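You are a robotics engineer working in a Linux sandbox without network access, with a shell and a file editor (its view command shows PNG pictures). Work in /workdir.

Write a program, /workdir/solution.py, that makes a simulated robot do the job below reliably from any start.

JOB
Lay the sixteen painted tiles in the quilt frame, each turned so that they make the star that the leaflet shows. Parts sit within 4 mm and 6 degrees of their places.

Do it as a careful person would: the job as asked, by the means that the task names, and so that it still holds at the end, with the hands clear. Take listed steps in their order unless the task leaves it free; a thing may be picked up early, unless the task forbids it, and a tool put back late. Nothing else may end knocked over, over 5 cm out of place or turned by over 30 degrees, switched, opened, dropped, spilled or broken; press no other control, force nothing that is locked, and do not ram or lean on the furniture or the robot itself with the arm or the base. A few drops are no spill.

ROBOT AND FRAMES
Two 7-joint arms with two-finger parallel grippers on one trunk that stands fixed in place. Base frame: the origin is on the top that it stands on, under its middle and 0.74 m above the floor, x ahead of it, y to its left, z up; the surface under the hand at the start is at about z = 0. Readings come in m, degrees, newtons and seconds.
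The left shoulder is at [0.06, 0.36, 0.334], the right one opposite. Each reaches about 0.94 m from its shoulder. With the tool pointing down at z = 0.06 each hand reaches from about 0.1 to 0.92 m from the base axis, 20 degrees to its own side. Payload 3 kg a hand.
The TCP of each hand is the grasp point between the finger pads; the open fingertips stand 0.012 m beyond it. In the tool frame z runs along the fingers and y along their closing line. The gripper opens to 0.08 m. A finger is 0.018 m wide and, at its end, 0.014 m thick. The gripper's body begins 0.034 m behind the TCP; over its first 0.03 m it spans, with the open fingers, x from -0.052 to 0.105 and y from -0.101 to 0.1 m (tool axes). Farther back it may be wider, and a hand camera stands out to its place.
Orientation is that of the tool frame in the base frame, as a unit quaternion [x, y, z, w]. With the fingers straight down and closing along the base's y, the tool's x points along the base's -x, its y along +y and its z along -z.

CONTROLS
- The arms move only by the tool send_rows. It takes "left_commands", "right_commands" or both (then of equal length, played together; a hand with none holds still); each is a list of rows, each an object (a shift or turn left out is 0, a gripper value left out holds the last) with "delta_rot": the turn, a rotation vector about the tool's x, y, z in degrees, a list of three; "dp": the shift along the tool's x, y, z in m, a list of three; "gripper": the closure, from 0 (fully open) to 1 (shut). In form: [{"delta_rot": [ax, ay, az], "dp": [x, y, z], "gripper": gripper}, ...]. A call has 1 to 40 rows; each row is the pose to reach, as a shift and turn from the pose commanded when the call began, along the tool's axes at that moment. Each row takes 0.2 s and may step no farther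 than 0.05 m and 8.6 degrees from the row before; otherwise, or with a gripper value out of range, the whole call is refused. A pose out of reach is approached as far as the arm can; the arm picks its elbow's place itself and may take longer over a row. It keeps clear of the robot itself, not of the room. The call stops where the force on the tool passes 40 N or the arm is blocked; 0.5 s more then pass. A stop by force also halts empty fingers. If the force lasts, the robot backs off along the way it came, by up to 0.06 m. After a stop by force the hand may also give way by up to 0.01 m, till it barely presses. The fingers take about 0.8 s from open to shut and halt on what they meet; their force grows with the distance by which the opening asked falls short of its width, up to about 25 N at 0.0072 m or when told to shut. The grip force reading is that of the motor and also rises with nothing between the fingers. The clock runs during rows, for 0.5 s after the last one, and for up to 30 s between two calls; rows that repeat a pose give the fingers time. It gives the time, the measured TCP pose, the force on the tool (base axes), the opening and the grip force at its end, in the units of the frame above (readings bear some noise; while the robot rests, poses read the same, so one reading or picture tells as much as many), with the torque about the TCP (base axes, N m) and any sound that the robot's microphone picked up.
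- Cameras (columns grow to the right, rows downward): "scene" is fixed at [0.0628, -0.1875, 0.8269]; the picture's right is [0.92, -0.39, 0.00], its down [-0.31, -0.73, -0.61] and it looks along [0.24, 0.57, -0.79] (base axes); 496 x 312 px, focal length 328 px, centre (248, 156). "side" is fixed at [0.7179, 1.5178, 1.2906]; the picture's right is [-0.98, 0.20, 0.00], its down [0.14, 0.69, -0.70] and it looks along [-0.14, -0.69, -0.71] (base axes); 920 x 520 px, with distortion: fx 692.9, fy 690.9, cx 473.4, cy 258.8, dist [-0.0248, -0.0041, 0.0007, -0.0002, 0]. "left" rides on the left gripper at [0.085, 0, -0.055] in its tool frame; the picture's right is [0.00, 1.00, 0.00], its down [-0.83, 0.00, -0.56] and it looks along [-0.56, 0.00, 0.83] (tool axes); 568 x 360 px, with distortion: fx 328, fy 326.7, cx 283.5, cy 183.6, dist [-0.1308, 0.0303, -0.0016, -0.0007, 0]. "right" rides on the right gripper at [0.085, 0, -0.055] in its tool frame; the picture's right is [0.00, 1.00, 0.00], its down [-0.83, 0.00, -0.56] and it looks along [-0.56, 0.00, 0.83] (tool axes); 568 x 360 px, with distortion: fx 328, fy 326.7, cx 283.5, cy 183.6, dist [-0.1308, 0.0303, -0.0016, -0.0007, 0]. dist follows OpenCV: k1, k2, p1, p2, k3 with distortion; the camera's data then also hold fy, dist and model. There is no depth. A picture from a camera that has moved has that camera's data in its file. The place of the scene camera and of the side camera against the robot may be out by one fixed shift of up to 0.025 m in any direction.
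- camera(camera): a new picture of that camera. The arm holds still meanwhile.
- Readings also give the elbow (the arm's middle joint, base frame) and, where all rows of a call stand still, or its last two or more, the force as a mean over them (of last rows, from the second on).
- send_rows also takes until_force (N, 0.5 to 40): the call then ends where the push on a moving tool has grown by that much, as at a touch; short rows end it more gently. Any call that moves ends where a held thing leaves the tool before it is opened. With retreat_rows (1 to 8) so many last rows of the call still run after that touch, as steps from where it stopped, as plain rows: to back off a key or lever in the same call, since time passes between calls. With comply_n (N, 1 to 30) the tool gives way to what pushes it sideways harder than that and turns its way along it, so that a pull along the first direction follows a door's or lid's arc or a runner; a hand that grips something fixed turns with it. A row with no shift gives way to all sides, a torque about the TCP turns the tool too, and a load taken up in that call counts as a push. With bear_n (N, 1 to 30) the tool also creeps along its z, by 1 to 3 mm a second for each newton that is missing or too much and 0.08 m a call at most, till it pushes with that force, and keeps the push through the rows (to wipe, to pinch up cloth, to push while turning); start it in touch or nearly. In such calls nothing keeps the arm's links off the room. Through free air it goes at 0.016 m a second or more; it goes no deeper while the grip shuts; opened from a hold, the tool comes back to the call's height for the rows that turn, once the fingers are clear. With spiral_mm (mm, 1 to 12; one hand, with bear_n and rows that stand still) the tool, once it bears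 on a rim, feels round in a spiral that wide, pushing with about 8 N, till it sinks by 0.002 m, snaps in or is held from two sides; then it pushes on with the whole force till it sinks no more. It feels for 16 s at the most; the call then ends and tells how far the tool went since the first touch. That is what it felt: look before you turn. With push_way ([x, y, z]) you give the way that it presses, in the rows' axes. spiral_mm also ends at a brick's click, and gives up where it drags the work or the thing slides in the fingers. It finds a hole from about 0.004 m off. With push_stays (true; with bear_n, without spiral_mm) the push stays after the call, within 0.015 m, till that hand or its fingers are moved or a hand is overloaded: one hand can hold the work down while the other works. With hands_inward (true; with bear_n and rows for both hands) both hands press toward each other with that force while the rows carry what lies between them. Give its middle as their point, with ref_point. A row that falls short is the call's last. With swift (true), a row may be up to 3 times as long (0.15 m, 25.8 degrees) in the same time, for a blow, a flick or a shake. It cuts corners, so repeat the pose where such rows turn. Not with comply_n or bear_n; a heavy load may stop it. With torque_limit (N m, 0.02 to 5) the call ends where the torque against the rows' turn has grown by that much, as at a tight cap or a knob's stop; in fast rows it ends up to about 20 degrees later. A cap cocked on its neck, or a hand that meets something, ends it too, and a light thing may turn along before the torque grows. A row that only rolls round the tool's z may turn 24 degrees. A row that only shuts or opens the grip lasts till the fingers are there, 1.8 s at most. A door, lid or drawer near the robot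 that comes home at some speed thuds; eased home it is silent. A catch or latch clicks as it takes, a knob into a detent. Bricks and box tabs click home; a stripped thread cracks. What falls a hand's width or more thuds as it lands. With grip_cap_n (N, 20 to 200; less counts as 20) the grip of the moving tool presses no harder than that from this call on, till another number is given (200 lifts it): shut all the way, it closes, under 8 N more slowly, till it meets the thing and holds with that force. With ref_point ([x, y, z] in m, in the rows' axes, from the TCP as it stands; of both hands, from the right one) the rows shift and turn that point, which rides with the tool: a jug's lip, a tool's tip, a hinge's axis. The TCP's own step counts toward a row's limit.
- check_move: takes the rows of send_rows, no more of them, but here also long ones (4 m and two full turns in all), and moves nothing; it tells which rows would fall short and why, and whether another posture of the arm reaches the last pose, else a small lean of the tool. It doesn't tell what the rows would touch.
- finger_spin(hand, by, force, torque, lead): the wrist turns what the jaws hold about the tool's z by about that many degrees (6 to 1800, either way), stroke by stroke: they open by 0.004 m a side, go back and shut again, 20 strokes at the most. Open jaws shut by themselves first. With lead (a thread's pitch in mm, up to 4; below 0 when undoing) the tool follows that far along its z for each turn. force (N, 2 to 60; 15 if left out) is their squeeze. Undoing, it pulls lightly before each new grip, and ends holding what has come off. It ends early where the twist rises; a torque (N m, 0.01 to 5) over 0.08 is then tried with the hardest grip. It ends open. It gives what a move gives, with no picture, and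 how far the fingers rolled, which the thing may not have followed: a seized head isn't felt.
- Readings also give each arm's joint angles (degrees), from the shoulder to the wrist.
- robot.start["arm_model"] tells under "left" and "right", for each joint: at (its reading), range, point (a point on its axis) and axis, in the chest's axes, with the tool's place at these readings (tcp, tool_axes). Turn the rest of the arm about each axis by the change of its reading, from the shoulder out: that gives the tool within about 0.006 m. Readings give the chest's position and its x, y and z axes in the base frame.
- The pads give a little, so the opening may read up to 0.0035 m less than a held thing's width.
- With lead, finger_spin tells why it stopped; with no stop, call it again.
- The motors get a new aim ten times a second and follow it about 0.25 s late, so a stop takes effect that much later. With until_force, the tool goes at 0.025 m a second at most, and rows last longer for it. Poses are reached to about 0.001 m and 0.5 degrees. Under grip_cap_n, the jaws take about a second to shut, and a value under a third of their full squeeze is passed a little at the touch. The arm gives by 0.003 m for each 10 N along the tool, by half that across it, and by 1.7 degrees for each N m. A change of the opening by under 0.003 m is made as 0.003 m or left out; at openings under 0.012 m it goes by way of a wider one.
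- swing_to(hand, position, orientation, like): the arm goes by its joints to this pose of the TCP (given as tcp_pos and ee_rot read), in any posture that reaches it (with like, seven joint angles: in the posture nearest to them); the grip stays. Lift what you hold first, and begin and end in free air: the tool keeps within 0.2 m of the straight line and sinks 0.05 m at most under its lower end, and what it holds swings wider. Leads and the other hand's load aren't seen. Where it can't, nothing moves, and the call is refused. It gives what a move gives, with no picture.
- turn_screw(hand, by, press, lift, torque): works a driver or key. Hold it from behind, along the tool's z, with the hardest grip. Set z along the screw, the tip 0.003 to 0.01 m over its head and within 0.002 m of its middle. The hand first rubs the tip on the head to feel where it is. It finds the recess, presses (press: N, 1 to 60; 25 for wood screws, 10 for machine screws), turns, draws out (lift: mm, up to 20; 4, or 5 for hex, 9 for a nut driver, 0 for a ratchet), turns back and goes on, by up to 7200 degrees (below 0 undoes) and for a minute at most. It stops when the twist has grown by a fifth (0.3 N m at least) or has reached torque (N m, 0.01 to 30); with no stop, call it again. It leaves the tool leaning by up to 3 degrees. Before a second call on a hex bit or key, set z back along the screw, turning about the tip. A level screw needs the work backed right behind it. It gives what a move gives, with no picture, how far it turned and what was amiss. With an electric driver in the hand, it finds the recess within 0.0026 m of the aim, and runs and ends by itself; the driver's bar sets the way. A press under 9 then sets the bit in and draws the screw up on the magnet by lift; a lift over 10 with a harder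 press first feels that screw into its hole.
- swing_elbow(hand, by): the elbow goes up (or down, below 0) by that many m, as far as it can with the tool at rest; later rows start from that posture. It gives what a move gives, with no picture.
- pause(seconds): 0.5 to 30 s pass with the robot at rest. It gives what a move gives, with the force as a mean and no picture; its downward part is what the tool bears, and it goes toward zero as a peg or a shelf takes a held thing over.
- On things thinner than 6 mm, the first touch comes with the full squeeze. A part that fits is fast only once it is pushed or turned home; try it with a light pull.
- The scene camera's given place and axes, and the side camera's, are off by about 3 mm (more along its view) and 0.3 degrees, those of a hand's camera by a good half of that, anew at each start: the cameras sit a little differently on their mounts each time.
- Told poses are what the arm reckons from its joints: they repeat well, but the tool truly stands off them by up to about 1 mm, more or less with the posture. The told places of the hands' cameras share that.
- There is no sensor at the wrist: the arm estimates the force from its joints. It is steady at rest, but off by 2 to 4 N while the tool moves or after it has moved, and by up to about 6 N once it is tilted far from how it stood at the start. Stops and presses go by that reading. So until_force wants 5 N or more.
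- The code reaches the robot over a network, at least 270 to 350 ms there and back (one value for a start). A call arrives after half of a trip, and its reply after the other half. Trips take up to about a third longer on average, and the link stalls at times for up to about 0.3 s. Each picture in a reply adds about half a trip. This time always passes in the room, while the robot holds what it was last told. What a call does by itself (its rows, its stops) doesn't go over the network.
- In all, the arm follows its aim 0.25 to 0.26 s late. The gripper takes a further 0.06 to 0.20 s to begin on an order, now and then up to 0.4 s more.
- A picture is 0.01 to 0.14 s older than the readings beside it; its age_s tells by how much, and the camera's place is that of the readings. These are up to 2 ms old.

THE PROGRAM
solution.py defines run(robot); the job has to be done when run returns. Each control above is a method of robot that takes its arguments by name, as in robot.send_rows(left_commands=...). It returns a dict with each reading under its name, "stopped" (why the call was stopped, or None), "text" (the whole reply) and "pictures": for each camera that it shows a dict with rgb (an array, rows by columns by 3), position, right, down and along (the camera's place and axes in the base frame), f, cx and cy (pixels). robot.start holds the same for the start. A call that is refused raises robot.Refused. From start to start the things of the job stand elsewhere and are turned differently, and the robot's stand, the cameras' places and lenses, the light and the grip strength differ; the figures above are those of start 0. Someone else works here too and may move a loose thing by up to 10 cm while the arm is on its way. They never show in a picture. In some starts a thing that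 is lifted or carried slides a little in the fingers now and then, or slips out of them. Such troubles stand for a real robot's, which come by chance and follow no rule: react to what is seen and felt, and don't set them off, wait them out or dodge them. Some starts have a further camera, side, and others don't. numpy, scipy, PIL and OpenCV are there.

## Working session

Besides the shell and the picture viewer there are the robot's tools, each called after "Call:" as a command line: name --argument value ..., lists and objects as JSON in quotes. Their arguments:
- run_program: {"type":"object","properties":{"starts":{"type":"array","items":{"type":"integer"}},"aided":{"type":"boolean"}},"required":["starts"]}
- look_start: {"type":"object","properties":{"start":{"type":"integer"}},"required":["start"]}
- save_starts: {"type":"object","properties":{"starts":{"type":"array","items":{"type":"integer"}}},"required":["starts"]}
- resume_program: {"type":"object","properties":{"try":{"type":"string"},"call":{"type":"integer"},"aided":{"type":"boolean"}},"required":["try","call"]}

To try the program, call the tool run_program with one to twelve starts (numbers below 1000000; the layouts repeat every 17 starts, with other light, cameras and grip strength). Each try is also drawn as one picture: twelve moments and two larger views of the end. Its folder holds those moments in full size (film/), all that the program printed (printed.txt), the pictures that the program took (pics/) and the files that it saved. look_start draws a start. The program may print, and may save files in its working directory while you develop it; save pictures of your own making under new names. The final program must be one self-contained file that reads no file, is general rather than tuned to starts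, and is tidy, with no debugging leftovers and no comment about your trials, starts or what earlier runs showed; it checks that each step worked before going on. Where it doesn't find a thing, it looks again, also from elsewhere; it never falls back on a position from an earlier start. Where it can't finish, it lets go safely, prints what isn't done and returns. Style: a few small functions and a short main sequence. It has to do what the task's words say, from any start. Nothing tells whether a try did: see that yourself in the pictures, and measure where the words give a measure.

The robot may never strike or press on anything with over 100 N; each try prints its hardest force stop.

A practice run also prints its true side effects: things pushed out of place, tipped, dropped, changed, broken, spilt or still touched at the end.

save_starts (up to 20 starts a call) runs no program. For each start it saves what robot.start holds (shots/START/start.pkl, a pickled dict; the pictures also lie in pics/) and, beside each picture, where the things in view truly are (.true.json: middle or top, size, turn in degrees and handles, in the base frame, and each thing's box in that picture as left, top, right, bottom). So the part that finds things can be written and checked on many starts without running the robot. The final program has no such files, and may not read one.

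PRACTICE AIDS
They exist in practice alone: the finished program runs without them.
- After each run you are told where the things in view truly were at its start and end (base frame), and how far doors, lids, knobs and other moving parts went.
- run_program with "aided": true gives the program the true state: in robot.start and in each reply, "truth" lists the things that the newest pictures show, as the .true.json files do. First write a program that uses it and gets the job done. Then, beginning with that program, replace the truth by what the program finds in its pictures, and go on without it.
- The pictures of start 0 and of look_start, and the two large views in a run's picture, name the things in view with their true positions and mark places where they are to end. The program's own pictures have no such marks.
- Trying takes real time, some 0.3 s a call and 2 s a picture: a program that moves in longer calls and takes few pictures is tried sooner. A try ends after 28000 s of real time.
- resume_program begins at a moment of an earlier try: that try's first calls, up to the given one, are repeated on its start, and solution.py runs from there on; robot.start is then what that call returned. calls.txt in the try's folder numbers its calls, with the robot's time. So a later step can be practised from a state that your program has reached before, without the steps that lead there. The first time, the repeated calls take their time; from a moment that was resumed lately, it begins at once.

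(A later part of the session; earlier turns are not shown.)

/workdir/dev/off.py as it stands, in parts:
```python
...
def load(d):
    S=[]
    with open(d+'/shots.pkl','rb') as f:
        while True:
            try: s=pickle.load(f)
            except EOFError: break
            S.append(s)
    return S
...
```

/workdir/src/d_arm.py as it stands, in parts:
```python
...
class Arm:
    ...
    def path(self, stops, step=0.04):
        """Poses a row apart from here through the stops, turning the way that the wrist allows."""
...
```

Call:
run_program --starts '[204,205,206,207,208,209,210,211,212]'

```text
start 204: the program ran to its end; ended at 1378 s after 787 calls; force stops 0; side effects: none; picture: runs/025_start204/film.png
truly, at the start (base frame, m): quilt tile middle [0.639, 0.378, 0.016], turned 84.0 degrees; quilt tile middle [0.109, 0.208, 0.016], turned 12.0 degrees; quilt tile middle [0.228, 0.016, 0.016], turned 20.0 degrees; quilt tile middle [0.152, 0.091, 0.016], turned 38.0 degrees; quilt tile middle [0.584, 0.464, 0.016], turned 148.0 degrees; quilt tile middle [0.328, 0.238, 0.016], turned -63.0 degrees; quilt tile middle [0.573, 0.592, 0.016], turned -101.0 degrees; quilt tile middle [0.756, 0.445, 0.016], turned 149.0 degrees; quilt tile middle [0.179, 0.162, 0.016], turned 61.0 degrees; quilt tile middle [0.612, 0.534, 0.016], turned 158.0 degrees; quilt tile middle [0.337, 0.012, 0.014], turned 172.0 degrees; quilt tile middle [0.385, 0.502, 0.015], turned -151.0 degrees; quilt tile middle [0.419, 0.141, 0.016], turned -59.0 degrees; quilt tile middle [0.674, 0.589, 0.016], turned 173.0 degrees; quilt tile middle [0.591, 0.686, 0.016], turned -25.0 degrees; quilt tile middle [0.283, 0.378, 0.016], turned -50.0 degrees
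truly, at the end (base frame, m): quilt tile middle [0.442, 0.252, 0.028], turned 135.0 degrees; quilt tile middle [0.384, 0.366, 0.028], turned -135.0 degrees; quilt tile middle [0.385, 0.308, 0.028], turned 45.0 degrees; quilt tile middle [0.441, 0.422, 0.028], turned -135.0 degrees; quilt tile middle [0.499, 0.309, 0.028], turned 45.0 degrees; quilt tile middle [0.47, 0.337, 0.028], turned 45.0 degrees; quilt tile middle [0.442, 0.309, 0.028], turned -45.0 degrees; quilt tile middle [0.47, 0.394, 0.028], turned 135.0 degrees; quilt tile middle [0.413, 0.394, 0.028], turned -45.0 degrees; quilt tile middle [0.441, 0.365, 0.028], turned 135.0 degrees; quilt tile middle [0.413, 0.336, 0.028], turned -134.0 degrees; quilt tile middle [0.471, 0.281, 0.028], turned 135.0 degrees; quilt tile middle [0.527, 0.337, 0.028], turned -45.0 degrees; quilt tile middle [0.499, 0.366, 0.028], turned -135.0 degrees; quilt tile middle [0.413, 0.28, 0.028], turned -45.0 degrees; quilt tile middle [0.355, 0.338, 0.028], turned 45.0 degrees
The star is laid.

start 205: the program ran to its end; ended at 1125 s after 645 calls; force stops 0; side effects: none; picture: runs/025_start205/film.png
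truly, at the start (base frame, m): quilt tile middle [0.595, 0.269, 0.016], turned -133.0 degrees; quilt tile middle [0.211, 0.218, 0.016], turned -132.0 degrees; quilt tile middle [0.232, -0.079, 0.016], turned 144.0 degrees; quilt tile middle [0.249, 0.047, 0.016], turned -175.0 degrees; quilt tile middle [0.651, 0.303, 0.016], turned 9.0 degrees; quilt tile middle [0.289, 0.115, 0.016], turned 49.0 degrees; quilt tile middle [0.536, 0.598, 0.013], turned 103.0 degrees; quilt tile middle [0.634, 0.436, 0.016], turned 100.0 degrees; quilt tile middle [0.112, 0.03, 0.016], turned 174.0 degrees; quilt tile middle [0.612, 0.367, 0.016], turned 60.0 degrees; quilt tile middle [0.18, -0.037, 0.016], turned 31.0 degrees; quilt tile middle [0.573, 0.52, 0.016], turned -8.0 degrees; quilt tile middle [0.33, 0.004, 0.016], turned 143.0 degrees; quilt tile middle [0.712, 0.401, 0.016], turned -144.0 degrees; quilt tile middle [0.252, 0.388, 0.008], turned -159.0 degrees; quilt tile middle [0.13, 0.165, 0.016], turned -158.0 degrees
truly, at the end (base frame, m): quilt tile middle [0.405, 0.318, 0.028], turned -135.0 degrees; quilt tile middle [0.378, 0.289, 0.028], turned -45.0 degrees; quilt tile middle [0.377, 0.173, 0.028], turned -45.0 degrees; quilt tile middle [0.491, 0.232, 0.028], turned -135.0 degrees; quilt tile middle [0.434, 0.287, 0.028], turned 135.0 degrees; quilt tile middle [0.433, 0.231, 0.028], turned 45.0 degrees; quilt tile middle [0.377, 0.23, 0.028], turned -135.0 degrees; quilt tile middle [0.463, 0.203, 0.028], turned 45.0 degrees; quilt tile middle [0.348, 0.202, 0.028], turned 45.0 degrees; quilt tile middle [0.405, 0.202, 0.028], turned -45.0 degrees; quilt tile middle [0.405, 0.259, 0.028], turned 135.0 degrees; quilt tile middle [0.463, 0.26, 0.028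], turned -135.0 degrees; quilt tile middle [0.405, 0.145, 0.028], turned 135.0 degrees; quilt tile middle [0.435, 0.174, 0.028], turned 135.0 degrees; quilt tile middle [0.349, 0.261, 0.028], turned -135.0 degrees; quilt tile middle [0.32, 0.232, 0.028], turned -45.0 degrees
The star is laid.

start 206: the program ran to its end; ended at 1101 s after 672 calls; force stops 0; side effects: none; picture: runs/025_start206/film.png
truly, at the start (base frame, m): quilt tile middle [0.75, 0.476, 0.016], turned 105.0 degrees; quilt tile middle [0.22, 0.272, 0.013], turned -139.0 degrees; quilt tile middle [0.415, 0.145, 0.016], turned -155.0 degrees; quilt tile middle [0.375, 0.089, 0.016], turned 12.0 degrees; quilt tile middle [0.663, 0.489, 0.016], turned -135.0 degrees; quilt tile middle [0.441, 0.272, 0.016], turned 121.0 degrees; quilt tile middle [0.628, 0.674, 0.015], turned -23.0 degrees; quilt tile middle [0.878, 0.507, 0.016], turned 27.0 degrees; quilt tile middle [0.336, 0.4, 0.013], turned 162.0 degrees; quilt tile middle [0.791, 0.659, 0.016], turned 39.0 degrees; quilt tile middle [0.286, 0.135, 0.016], turned -157.0 degrees; quilt tile middle [0.704, 0.749, 0.015], turned -153.0 degrees; quilt tile middle [0.52, 0.167, 0.016], turned 42.0 degrees; quilt tile middle [0.827, 0.582, 0.016], turned 8.0 degrees; quilt tile middle [0.489, 0.554, 0.013], turned 111.0 degrees; quilt tile middle [0.237, 0.376, 0.008], turned 98.0 degrees
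truly, at the end (base frame, m): quilt tile middle [0.547, 0.286, 0.028], turned 135.0 degrees; quilt tile middle [0.491, 0.401, 0.028], turned -135.0 degrees; quilt tile middle [0.604, 0.401, 0.028], turned -135.0 degrees; quilt tile middle [0.547, 0.457, 0.028], turned 45.0 degrees; quilt tile middle [0.604, 0.344, 0.028], turned 45.0 degrees; quilt tile middle [0.576, 0.373, 0.028], turned 45.0 degrees; quilt tile middle [0.548, 0.344, 0.028], turned -45.0 degrees; quilt tile middle [0.519, 0.429, 0.028], turned -45.0 degrees; quilt tile middle [0.491, 0.343, 0.028], turned 45.0 degrees; quilt tile middle [0.548, 0.401, 0.028], turned 135.0 degrees; quilt tile middle [0.519, 0.372, 0.028], turned -135.0 degrees; quilt tile middle [0.576, 0.429, 0.028], turned 135.0 degrees; quilt tile middle [0.633, 0.373, 0.028], turned 45.0 degrees; quilt tile middle [0.519, 0.315, 0.028], turned -45.0 degrees; quilt tile middle [0.576, 0.316, 0.028], turned 135.0 degrees; quilt tile middle [0.461, 0.373, 0.028], turned 135.0 degrees
The star is laid.

start 207: the program ran to its end; ended at 1192 s after 707 calls; force stops 0; side effects: none; picture: runs/025_start207/film.png
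truly, at the start (base frame, m): quilt tile middle [0.597, 0.297, 0.016], turned 156.0 degrees; quilt tile middle [0.186, 0.234, 0.014], turned -62.0 degrees; quilt tile middle [0.148, -0.048, 0.016], turned 104.0 degrees; quilt tile middle [0.213, 0.086, 0.016], turned 96.0 degrees; quilt tile middle [0.522, 0.348, 0.016], turned -135.0 degrees; quilt tile middle [0.272, 0.121, 0.016], turned 39.0 degrees; quilt tile middle [0.573, 0.539, 0.016], turned 133.0 degrees; quilt tile middle [0.721, 0.431, 0.016], turned 21.0 degrees; quilt tile middle [0.108, 0.083, 0.016], turned 48.0 degrees; quilt tile middle [0.663, 0.324, 0.016], turned -110.0 degrees; quilt tile middle [0.321, -0.071, 0.015], turned -120.0 degrees; quilt tile middle [0.4, 0.452, 0.014], turned -2.0 degrees; quilt tile middle [0.319, 0.039, 0.016], turned -117.0 degrees; quilt tile middle [0.68, 0.501, 0.015], turned 9.0 degrees; quilt tile middle [0.339, 0.583, 0.008], turned -72.0 degrees; quilt tile middle [0.06, 0.194, 0.008], turned -1.0 degrees
truly, at the end (base frame, m): quilt tile middle [0.491, 0.232, 0.028], turned 135.0 degrees; quilt tile middle [0.349, 0.261, 0.028], turned -135.0 degrees; quilt tile middle [0.379, 0.288, 0.028], turned -45.0 degrees; quilt tile middle [0.406, 0.146, 0.028], turned 134.0 degrees; quilt tile middle [0.435, 0.174, 0.028], turned 134.0 degrees; quilt tile middle [0.435, 0.231, 0.028], turned 45.0 degrees; quilt tile middle [0.407, 0.259, 0.028], turned 135.0 degrees; quilt tile middle [0.348, 0.202, 0.028], turned 45.0 degrees; quilt tile middle [0.434, 0.289, 0.028], turned 135.0 degrees; quilt tile middle [0.406, 0.202, 0.028], turned -46.0 degrees; quilt tile middle [0.378, 0.231, 0.028], turned -136.0 degrees; quilt tile middle [0.463, 0.203, 0.028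], turned 45.0 degrees; quilt tile middle [0.405, 0.318, 0.028], turned -135.0 degrees; quilt tile middle [0.377, 0.174, 0.028], turned -45.0 degrees; quilt tile middle [0.462, 0.26, 0.028], turned -135.0 degrees; quilt tile middle [0.319, 0.231, 0.028], turned 135.0 degrees
The star is laid.

start 208: the program ran to its end; ended at 1259 s after 688 calls; force stops 0; side effects: none; picture: runs/025_start208/film.png
truly, at the start (base frame, m): quilt tile middle [0.651, 0.29, 0.016], turned 38.0 degrees; quilt tile middle [0.124, 0.076, 0.016], turned 28.0 degrees; quilt tile middle [0.182, -0.094, 0.014], turned -131.0 degrees; quilt tile middle [0.233, 0.059, 0.016], turned -41.0 degrees; quilt tile middle [0.535, 0.349, 0.016], turned -29.0 degrees; quilt tile middle [0.288, 0.115, 0.016], turned 49.0 degrees; quilt tile middle [0.566, 0.491, 0.016], turned 175.0 degrees; quilt tile middle [0.665, 0.365, 0.016], turned 68.0 degrees; quilt tile middle [0.087, 0.167, 0.008], turned 36.0 degrees; quilt tile middle [0.577, 0.403, 0.016], turned 43.0 degrees; quilt tile middle [0.25, -0.018, 0.016], turned 75.0 degrees; quilt tile middle [0.454, 0.404, 0.016], turned 85.0 degrees; quilt tile middle [0.33, 0.027, 0.016], turned -12.0 degrees; quilt tile middle [0.66, 0.48, 0.016], turned -91.0 degrees; quilt tile middle [0.334, 0.423, 0.008], turned -124.0 degrees; quilt tile middle [0.163, 0.223, 0.013], turned 97.0 degrees
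truly, at the end (base frame, m): quilt tile middle [0.406, 0.145, 0.028], turned 45.0 degrees; quilt tile middle [0.434, 0.289, 0.028], turned 135.0 degrees; quilt tile middle [0.378, 0.174, 0.028], turned -45.0 degrees; quilt tile middle [0.49, 0.232, 0.028], turned 46.0 degrees; quilt tile middle [0.462, 0.26, 0.028], turned -134.0 degrees; quilt tile middle [0.434, 0.231, 0.028], turned 45.0 degrees; quilt tile middle [0.378, 0.232, 0.028], turned -135.0 degrees; quilt tile middle [0.434, 0.175, 0.028], turned 135.0 degrees; quilt tile middle [0.348, 0.26, 0.028], turned -135.0 degrees; quilt tile middle [0.406, 0.203, 0.028], turned -45.0 degrees; quilt tile middle [0.406, 0.26, 0.028], turned 135.0 degrees; quilt tile middle [0.462, 0.203, 0.028], turned 45.0 degrees; quilt tile middle [0.405, 0.317, 0.028], turned -46.0 degrees; quilt tile middle [0.349, 0.203, 0.028], turned 45.0 degrees; quilt tile middle [0.376, 0.288, 0.028], turned -45.0 degrees; quilt tile middle [0.32, 0.231, 0.028], turned -135.0 degrees
The star is laid.

start 209: the program ran to its end; ended at 1303 s after 751 calls; force stops 0; side effects: none; picture: runs/025_start209/film.png
truly, at the start (base frame, m): quilt tile middle [0.701, 0.343, 0.016], turned 129.0 degrees; quilt tile middle [0.115, 0.16, 0.015], turned -86.0 degrees; quilt tile middle [0.38, 0.007, 0.016], turned 161.0 degrees; quilt tile middle [0.313, 0.057, 0.016], turned 51.0 degrees; quilt tile middle [0.578, 0.438, 0.016], turned -55.0 degrees; quilt tile middle [0.394, 0.182, 0.016], turned -132.0 degrees; quilt tile middle [0.672, 0.6, 0.016], turned 23.0 degrees; quilt tile middle [0.802, 0.44, 0.016], turned 122.0 degrees; quilt tile middle [0.218, 0.249, 0.016], turned -143.0 degrees; quilt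 tile middle [0.661, 0.445, 0.016], turned 161.0 degrees; quilt tile middle [0.196, 0.07, 0.016], turned 35.0 degrees; quilt tile middle [0.502, 0.548, 0.015], turned 124.0 degrees; quilt tile middle [0.426, 0.127, 0.016], turned -63.0 degrees; quilt tile middle [0.752, 0.504, 0.016], turned 23.0 degrees; quilt tile middle [0.627, 0.687, 0.013], turned -155.0 degrees; quilt tile middle [0.279, 0.393, 0.008], turned 60.0 degrees
truly, at the end (base frame, m): quilt tile middle [0.476, 0.388, 0.028], turned 135.0 degrees; quilt tile middle [0.42, 0.331, 0.028], turned -135.0 degrees; quilt tile middle [0.533, 0.331, 0.028], turned -135.0 degrees; quilt tile middle [0.476, 0.217, 0.028], turned 135.0 degrees; quilt tile middle [0.505, 0.246, 0.028], turned 135.0 degrees; quilt tile middle [0.505, 0.303, 0.028], turned 45.0 degrees; quilt tile middle [0.477, 0.274, 0.028], turned -45.0 degrees; quilt tile middle [0.505, 0.36, 0.028], turned 135.0 degrees; quilt tile middle [0.448, 0.36, 0.028], turned -45.0 degrees; quilt tile middle [0.477, 0.331, 0.028], turned 135.0 degrees; quilt tile middle [0.449, 0.303, 0.028], turned -135.0 degrees; quilt tile middle [0.533, 0.275, 0.028], turned 45.0 degrees; quilt tile middle [0.562, 0.303, 0.028], turned -45.0 degrees; quilt tile middle [0.447, 0.245, 0.028], turned -45.0 degrees; quilt tile middle [0.419, 0.274, 0.028], turned 45.0 degrees; quilt tile middle [0.391, 0.303, 0.028], turned 135.0 degrees
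The star is laid.

start 210: the program ran to its end; ended at 1221 s after 713 calls; force stops 0; side effects: none; picture: runs/025_start210/film.png
truly, at the start (base frame, m): quilt tile middle [0.58, 0.27, 0.016], turned 157.0 degrees; quilt tile middle [0.274, 0.33, 0.013], turned 145.0 degrees; quilt tile middle [0.288, -0.055, 0.016], turned 94.0 degrees; quilt tile middle [0.211, 0.107, 0.016], turned -43.0 degrees; quilt tile middle [0.522, 0.348, 0.016], turned -135.0 degrees; quilt tile middle [0.289, 0.115, 0.016], turned 49.0 degrees; quilt tile middle [0.612, 0.583, 0.013], turned 66.0 degrees; quilt tile middle [0.702, 0.353, 0.016], turned -103.0 degrees; quilt tile middle [0.106, 0.15, 0.015], turned 115.0 degrees; quilt tile middle [0.6, 0.392, 0.016], turned 54.0 degrees; quilt tile middle [0.165, -0.012, 0.016], turned -46.0 degrees; quilt tile middle [0.237, 0.268, 0.016], turned 45.0 degrees; quilt tile middle [0.351, 0.031, 0.016], turned -53.0 degrees; quilt tile middle [0.675, 0.486, 0.016], turned -98.0 degrees; quilt tile middle [0.464, 0.406, 0.016], turned 39.0 degrees; quilt tile middle [0.112, 0.024, 0.016], turned -106.0 degrees
truly, at the end (base frame, m): quilt tile middle [0.493, 0.231, 0.028], turned 135.0 degrees; quilt tile middle [0.351, 0.201, 0.028], turned 45.0 degrees; quilt tile middle [0.436, 0.287, 0.028], turned 135.0 degrees; quilt tile middle [0.407, 0.316, 0.028], turned 45.0 degrees; quilt tile middle [0.436, 0.174, 0.028], turned 135.0 degrees; quilt tile middle [0.436, 0.23, 0.028], turned 45.0 degrees; quilt tile middle [0.407, 0.258, 0.028], turned 135.0 degrees; quilt tile middle [0.464, 0.259, 0.028], turned -135.0 degrees; quilt tile middle [0.349, 0.26, 0.028], turned -135.0 degrees; quilt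 tile middle [0.408, 0.202, 0.028], turned -45.0 degrees; quilt tile middle [0.379, 0.23, 0.028], turned -135.0 degrees; quilt tile middle [0.379, 0.287, 0.028], turned -45.0 degrees; quilt tile middle [0.407, 0.144, 0.028], turned -45.0 degrees; quilt tile middle [0.379, 0.173, 0.028], turned -45.0 degrees; quilt tile middle [0.465, 0.202, 0.028], turned 45.0 degrees; quilt tile middle [0.321, 0.232, 0.028], turned 45.0 degrees
The star is laid.

start 211: the program ran to its end; ended at 1374 s after 737 calls; force stops 0; side effects: none; picture: runs/025_start211/film.png
truly, at the start (base frame, m): quilt tile middle [0.602, 0.426, 0.016], turned 149.0 degrees; quilt tile middle [0.245, 0.541, 0.008], turned -139.0 degrees; quilt tile middle [0.321, 0.07, 0.015], turned -30.0 degrees; quilt tile middle [0.267, 0.115, 0.016], turned -129.0 degrees; quilt tile middle [0.51, 0.463, 0.016], turned -99.0 degrees; quilt tile middle [0.281, 0.229, 0.016], turned -30.0 degrees; quilt tile middle [0.534, 0.736, 0.013], turned -147.0 degrees; quilt tile middle [0.659, 0.682, 0.013], turned -173.0 degrees; quilt tile middle [0.176, 0.422, 0.008], turned -29.0 degrees; quilt tile middle [0.728, 0.54, 0.016], turned -3.0 degrees; quilt tile middle [0.207, 0.189, 0.016], turned 46.0 degrees; quilt tile middle [0.427, 0.625, 0.013], turned -159.0 degrees; quilt tile middle [0.344, 0.132, 0.016], turned 57.0 degrees; quilt tile middle [0.605, 0.639, 0.016], turned 72.0 degrees; quilt tile middle [0.493, 0.559, 0.016], turned -48.0 degrees; quilt tile middle [0.183, 0.268, 0.016], turned -53.0 degrees
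truly, at the end (base frame, m): quilt tile middle [0.491, 0.373, 0.028], turned 135.0 degrees; quilt tile middle [0.377, 0.431, 0.028], turned -45.0 degrees; quilt tile middle [0.378, 0.316, 0.028], turned -46.0 degrees; quilt tile middle [0.407, 0.288, 0.028], turned -45.0 degrees; quilt tile middle [0.463, 0.344, 0.028], turned 45.0 degrees; quilt tile middle [0.406, 0.401, 0.028], turned 135.0 degrees; quilt tile middle [0.406, 0.344, 0.028], turned -46.0 degrees; quilt tile middle [0.349, 0.345, 0.028], turned 44.0 degrees; quilt tile middle [0.35, 0.402, 0.028], turned -135.0 degrees; quilt tile middle [0.435, 0.373, 0.028], turned 45.0 degrees; quilt tile middle [0.378, 0.373, 0.028], turned -135.0 degrees; quilt tile middle [0.463, 0.401, 0.028], turned -135.0 degrees; quilt tile middle [0.405, 0.459, 0.028], turned 45.0 degrees; quilt tile middle [0.434, 0.43, 0.028], turned 135.0 degrees; quilt tile middle [0.435, 0.316, 0.028], turned 135.0 degrees; quilt tile middle [0.319, 0.373, 0.028], turned -46.0 degrees
The star is laid.

start 212: the program ran to its end; ended at 1135 s after 665 calls; force stops 0; side effects: none; picture: runs/025_start212/film.png
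truly, at the start (base frame, m): quilt tile middle [0.667, 0.405, 0.016], turned 136.0 degrees; quilt tile middle [0.194, 0.28, 0.008], turned 139.0 degrees; quilt tile middle [0.267, -0.006, 0.016], turned -145.0 degrees; quilt tile middle [0.39, 0.018, 0.016], turned 167.0 degrees; quilt tile middle [0.561, 0.407, 0.016], turned -34.0 degrees; quilt tile middle [0.345, 0.208, 0.016], turned 91.0 degrees; quilt tile middle [0.539, 0.526, 0.016], turned -160.0 degrees; quilt tile middle [0.757, 0.469, 0.016], turned -114.0 degrees; quilt tile middle [0.354, 0.406, 0.014], turned 117.0 degrees; quilt tile middle [0.648, 0.474, 0.016], turned 43.0 degrees; quilt tile middle [0.299, 0.134, 0.016], turned 58.0 degrees; quilt tile middle [0.523, 0.664, 0.008], turned 38.0 degrees; quilt tile middle [0.433, 0.121, 0.016], turned 73.0 degrees; quilt tile middle [0.713, 0.569, 0.016], turned -131.0 degrees; quilt tile middle [0.433, 0.487, 0.014], turned 9.0 degrees; quilt tile middle [0.185, 0.17, 0.016], turned 139.0 degrees
truly, at the end (base frame, m): quilt tile middle [0.563, 0.302, 0.028], turned 135.0 degrees; quilt tile middle [0.42, 0.332, 0.028], turned -135.0 degrees; quilt tile middle [0.449, 0.245, 0.028], turned -46.0 degrees; quilt tile middle [0.476, 0.388, 0.028], turned 135.0 degrees; quilt tile middle [0.534, 0.274, 0.028], turned 45.0 degrees; quilt tile middle [0.506, 0.302, 0.028], turned 45.0 degrees; quilt tile middle [0.478, 0.33, 0.028], turned 135.0 degrees; quilt tile middle [0.506, 0.245, 0.028], turned 135.0 degrees; quilt tile middle [0.505, 0.36, 0.028], turned 135.0 degrees; quilt tile middle [0.449, 0.302, 0.028], turned -135.0 degrees; quilt tile middle [0.478, 0.273, 0.028], turned -45.0 degrees; quilt tile middle [0.42, 0.273, 0.028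], turned 46.0 degrees; quilt tile middle [0.477, 0.216, 0.028], turned 44.0 degrees; quilt tile middle [0.449, 0.359, 0.028], turned -45.0 degrees; quilt tile middle [0.534, 0.331, 0.028], turned -135.0 degrees; quilt tile middle [0.391, 0.303, 0.028], turned -135.0 degrees
The star is laid.
```

```bash
cd /workdir; ls runs/025_start204 | head; cat > dev/judge.py <<'P'
"""end poses (mm, mm, deg) in the listed order -> worst offset against the star pattern"""
import numpy as np, sys
KIND='t r r t r b b r r b b r t r r t'.split()
a=28.28
WANT=[('r',2,1,-135),('r',2,-1,45),('r',1,2,135),('r',1,-2,135),('r',-1,2,-45),('r',-1,-2,-45),('r',-2,1,-135),('r',-2,-1,45),
      ('b',1,0,45),('b',0,1,135),('b',0,-1,-45),('b',-1,0,-135),('t',3,0,45),('t',-3,0,45),('t',0,3,45),('t',0,-3,45)]
for line in open(sys.argv[1]):
    name,rest=line.split(':'); T=np.array([[float(v) for v in t.split()] for t in rest.split(';')]); assert T.shape==(16,3)
    c=T[:,:2].mean(0); used=set(); wd=wa=0; ok=True
    for k,(x,y,yaw) in zip(KIND,T):
        j=min(range(16),key=lambda j:np.hypot(x-c[0]-a*WANT[j][1],y-c[1]-a*WANT[j][2])); used.add(j); w=WANT[j]
        p=90 if k=='t' else 360
        wd=max(wd,np.hypot(x-c[0]-a*w[1],y-c[1]-a*w[2])); wa=max(wa,abs((yaw-w[3]+p/2)%p-p/2)); ok&=w[0]==k
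    print(name,'centre',c.round(1),'colours ok',ok and len(used)==16,'worst %.1f mm %.0f deg'%(wd,wa))
P
cat > tmp/ends.txt <<'P'
204: 442 252 135;384 366 -135;385 308 45;441 422 -135;499 309 45;470 337 45;442 309 -45;470 394 135;413 394 -45;441 365 135;413 336 -134;471 281 135;527 337 -45;499 366 -135;413 280 -45;355 338 45
205: 405 318 -135;378 289 -45;377 173 -45;491 232 -135;434 287 135;433 231 45;377 230 -135;463 203 45;348 202 45;405 202 -45;405 259 135;463 260 -135;405 145 135;435 174 135;349 261 -135;320 232 -45
206: 547 286 135;491 401 -135;604 401 -135;547 457 45;604 344 45;576 373 45;548 344 -45;519 429 -45;491 343 45;548 401 135;519 372 -135;576 429 135;633 373 45;519 315 -45;576 316 135;461 373 135
207: 491 232 135;349 261 -135;379 288 -45;406 146 134;435 174 134;435 231 45;407 259 135;348 202 45;434 289 135;406 202 -46;378 231 -136;463 203 45;405 318 -135;377 174 -45;462 260 -135;319 231 135
208: 406 145 45;434 289 135;378 174 -45;490 232 46;462 260 -134;434 231 45;378 232 -135;434 175 135;348 260 -135;406 203 -45;406 260 135;462 203 45;405 317 -46;349 203 45;376 288 -45;320 231 -135
209: 476 388 135;420 331 -135;533 331 -135;476 217 135;505 246 135;505 303 45;477 274 -45;505 360 135;448 360 -45;477 331 135;449 303 -135;533 275 45;562 303 -45;447 245 -45;419 274 45;391 303 135
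210: 493 231 135;351 201 45;436 287 135;407 316 45;436 174 135;436 230 45;407 258 135;464 259 -135;349 260 -135;408 202 -45;379 230 -135;379 287 -45;407 144 -45;379 173 -45;465 202 45;321 232 45
211: 491 373 135;377 431 -45;378 316 -46;407 288 -45;463 344 45;406 401 135;406 344 -46;349 345 44;350 402 -135;435 373 45;378 373 -135;463 401 -135;405 459 45;434 430 135;435 316 135;319 373 -46
212: 563 302 135;420 332 -135;449 245 -46;476 388 135;534 274 45;506 302 45;478 330 135;506 245 135;505 360 135;449 302 -135;478 273 -45;420 273 46;477 216 44;449 359 -45;534 331 -135;391 303 -135
P
python3 dev/judge.py tmp/ends.txt; for d in runs/025_*; do echo $d slips $(grep -c "left the tool" $d/calls.txt) thud $(grep -ci "thud" $d/calls.txt); done; sed -n 100,104p runs/025_start204/calls.txt | cut -c1-250
```

```text
calls.txt
film
film.png
pics
printed.txt
solution.py
204 centre [441.6 337.1] colours ok True worst 1.9 mm 1 deg
205 centre [405.5 231.1] colours ok True worst 2.1 mm 0 deg
206 centre [547.4 372.3] colours ok True worst 1.7 mm 0 deg
207 centre [405.9 231.3] colours ok True worst 2.1 mm 1 deg
208 centre [405.5 231.4] colours ok True worst 1.7 mm 1 deg
209 centre [476.4 302.8] colours ok True worst 1.7 mm 0 deg
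210 centre [407.3 230.4] colours ok True worst 2.2 mm 0 deg
211 centre [406.  373.1] colours ok True worst 2.2 mm 1 deg
212 centre [477.2 302.2] colours ok True worst 1.7 mm 1 deg
runs/025_start204 slips 0 thud 0
runs/025_start205 slips 0 thud 0
runs/025_start206 slips 0 thud 0
runs/025_start207 slips 0 thud 0
runs/025_start208 slips 0 thud 0
runs/025_start209 slips 0 thud 0
runs/025_start210 slips 0 thud 0
runs/025_start211 slips 0 thud 0
runs/025_start212 slips 0 thud 0
100 186.9 s send_rows
101 188.7 s send_rows
102 190.5 s send_rows
103 191.9 s send_rows
104 193.4 s send_rows
```

View /workdir/runs/025_start211/film.png

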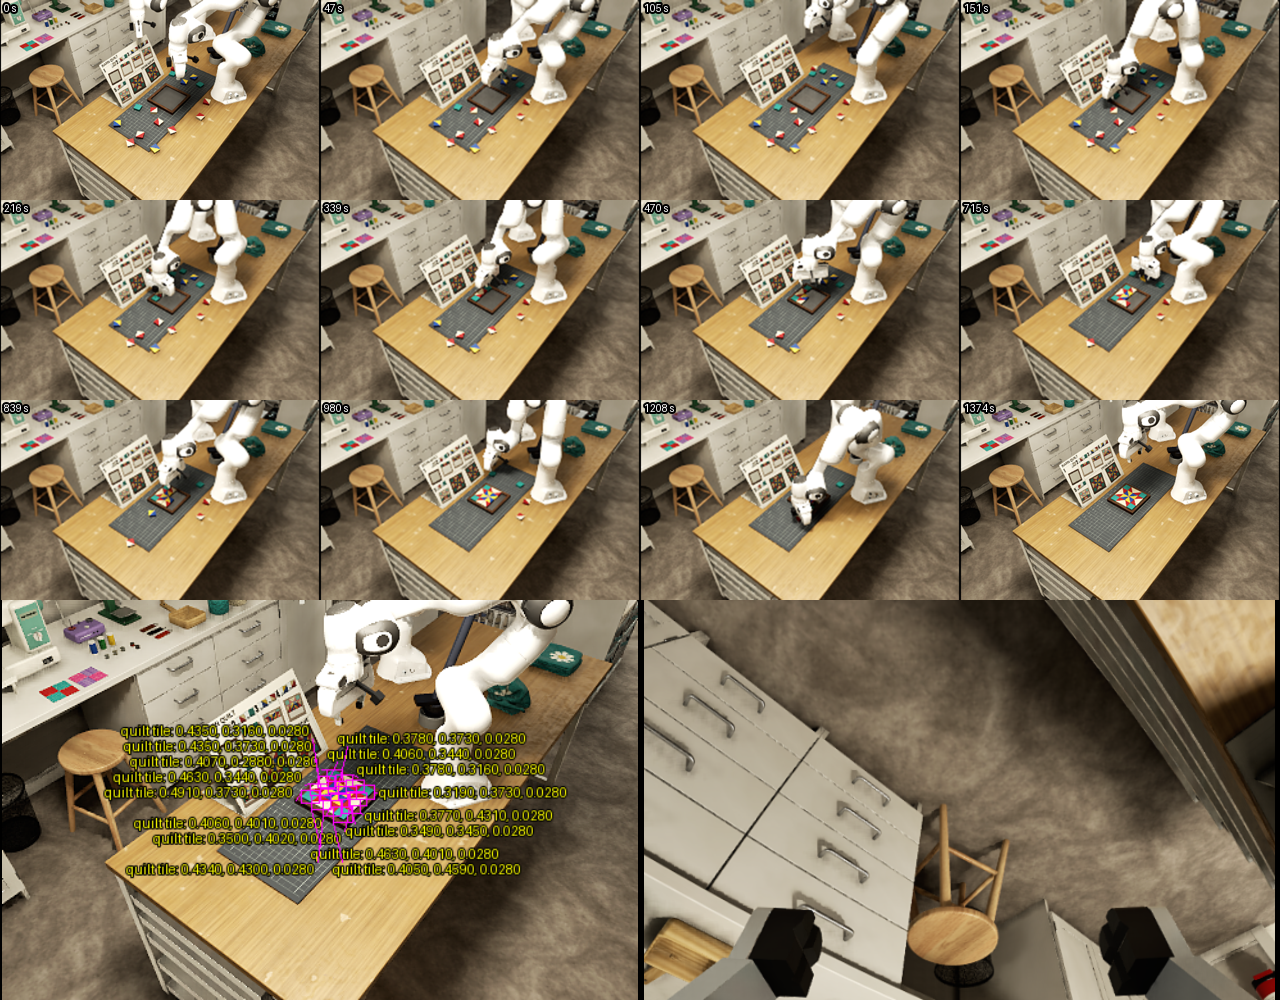

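```bash
cd /workdir; cat runs/025_*/calls.txt | cut -d' ' -f4- | cut -c1-90 | sort | uniq -c | sort -rn | head; ls runs/025_start204/pics | head -20; ls runs/025_start204/pics | tail -4; ls runs/025_start204/pics | wc -l; grep -l "left the tool" runs/021*/* 2>/dev/null | head -3
```

```text
   3575 send_rows
   2004 check_move
    721 camera
     65 swing_to
000_left.json
000_left.png
000_right.json
000_right.png
000_scene.json
000_scene.png
000_side.json
000_side.png
006_left.json
006_left.png
009_left.json
009_left.png
013_left.json
013_left.png
016_left.json
016_left.png
020_left.json
020_left.png
023_left.json
023_left.png
829_left.json
829_left.png
845_left.json
845_left.png
182
runs/021_start31/log.txt
runs/021_start40/log.txt
runs/021_start42/log.txt
```

```bash
cd /workdir; cat runs/025_start204/pics/009_left.json | cut -c1-600; echo; cat > dev/recov.py <<'P'
import glob, json, sys, os, numpy as np, cv2
rows=[]
for d in sorted(glob.glob('runs/'+sys.argv[1])):
    fs=sorted((f for f in glob.glob(d+'/pics/*.json') if not os.path.basename(f).startswith('000')),key=lambda f:int(os.path.basename(f).split('_')[0]))
    J=[json.load(open(f)) for f in fs]; z=np.array([j['position'][2] for j in J])
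    ld=[k for k in range(10,len(z)) if abs(z[k]-0.255)<0.003]
    ep=[k for k in ld if k-1 not in ld]
    print(d,len(fs),'pics; recoveries',len(ep),[os.path.basename(fs[k])[:-5] for k in ep])
    im=[cv2.imread(fs[k][:-4]+'png') for k in (1,-1)]
    cv2.putText(im[0],d[-3:],(5,30),0,1,(0,0,255),2)
    rows.append(cv2.resize(np.hstack(im),None,fx=.65,fy=.65,interpolation=cv2.INTER_AREA))
if len(rows)%2: rows.append(rows[0]*0)
cv2.imwrite('tmp/a.png',np.vstack([np.hstack(rows[k:k+2]) for k in range(0,len(rows),2)]))
P
python3 dev/recov.py '025*'
```

```text
{"position": [0.3741, 0.3989, 0.3871], "right": [0.7083, 0.7059, 0.0031], "down": [0.4882, -0.4929, 0.7202], "along": [0.5099, -0.5087, -0.6937], "f": 328.0, "cx": 283.5, "cy": 183.6, "fy": 326.7, "dist": [-0.1308, 0.0303, -0.0016, -0.0007, 0], "model": "radial", "age_s": 0.03}

runs/025_start204 87 pics; recoveries 3 ['225_left', '578_left', '669_left']
runs/025_start205 74 pics; recoveries 1 ['474_left']
runs/025_start206 78 pics; recoveries 1 ['469_left']
runs/025_start207 77 pics; recoveries 0 []
runs/025_start208 76 pics; recoveries 1 ['513_left']
runs/025_start209 84 pics; recoveries 3 ['072_left', '252_left', '596_left']
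runs/025_start210 80 pics; recoveries 0 []
runs/025_start211 88 pics; recoveries 2 ['492_left', '634_left']
runs/025_start212 77 pics; recoveries 3 ['179_left', '205_left', '330_left']
```

View /workdir/tmp/a.png

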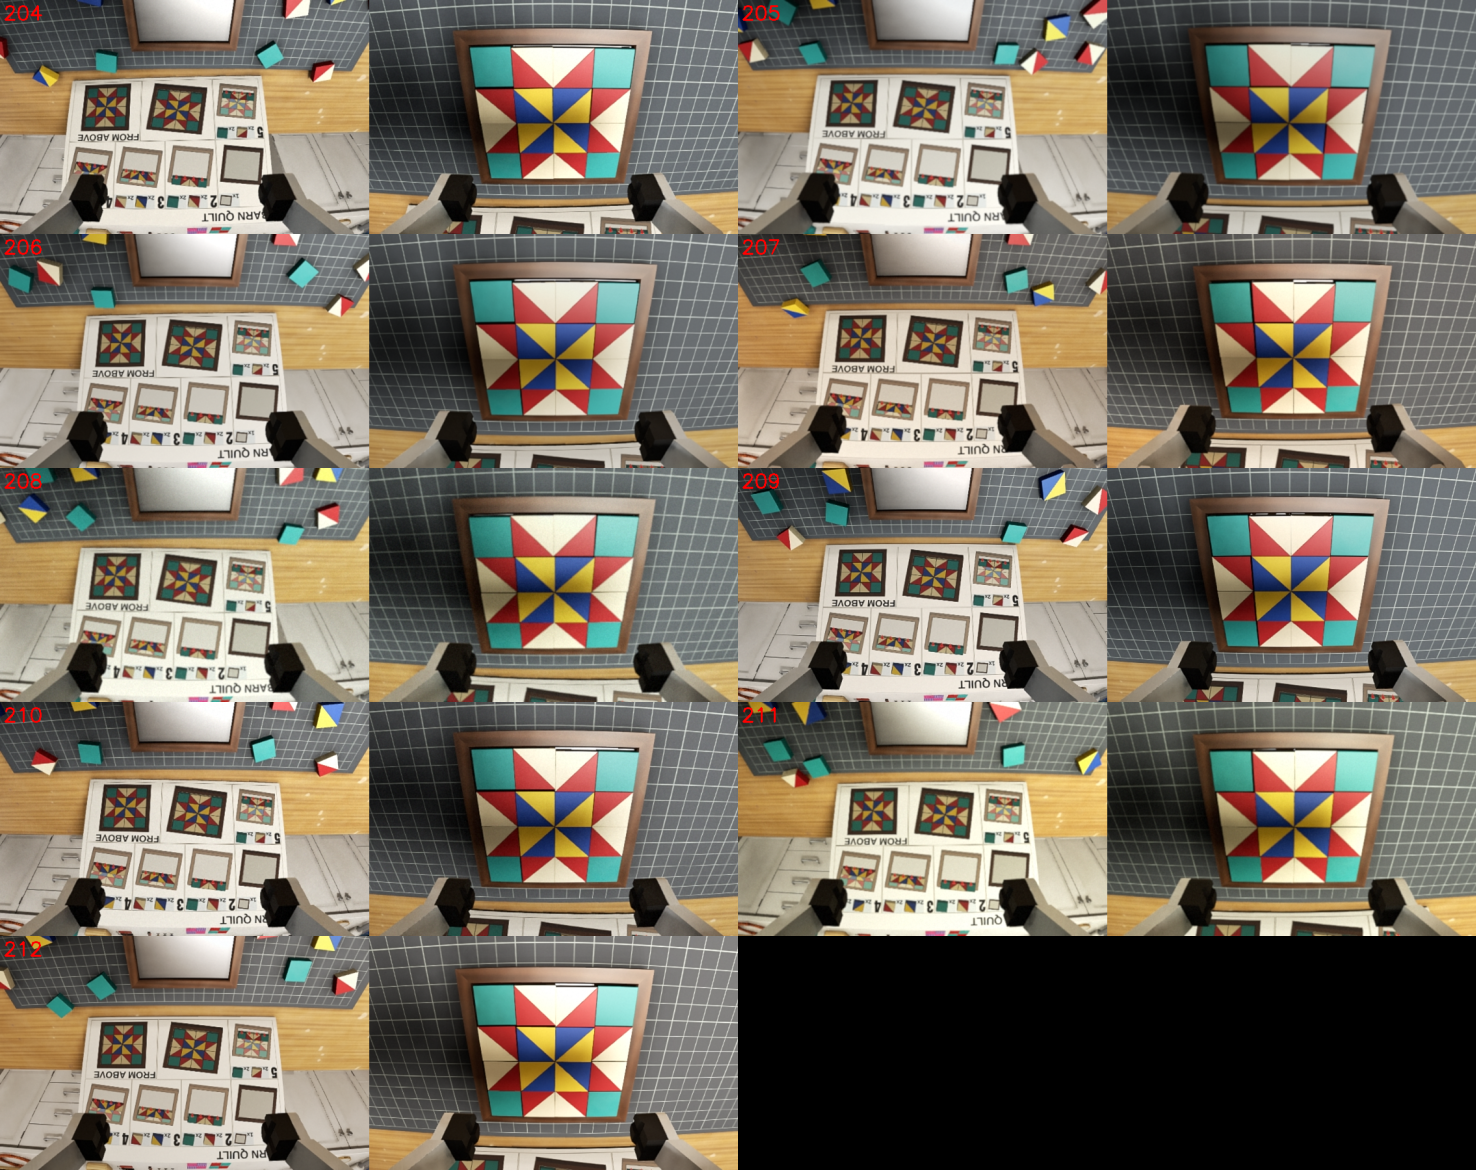

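```bash
cd /workdir; python3 - <<'P'
import cv2, glob, os, numpy as np
fs=sorted((f for f in glob.glob('runs/025_start209/pics/*.png') if '/000' not in f),key=lambda f:int(os.path.basename(f).split('_')[0]))
a=cv2.imread(fs[1])[115:215,125:225]; b=cv2.imread(fs[-1])[20:330,125:435]
cv2.imwrite('tmp/b.png',np.hstack([cv2.resize(i,(420,420),interpolation=cv2.INTER_CUBIC) for i in (a,b)]))
P
```

```text
(no output)
```

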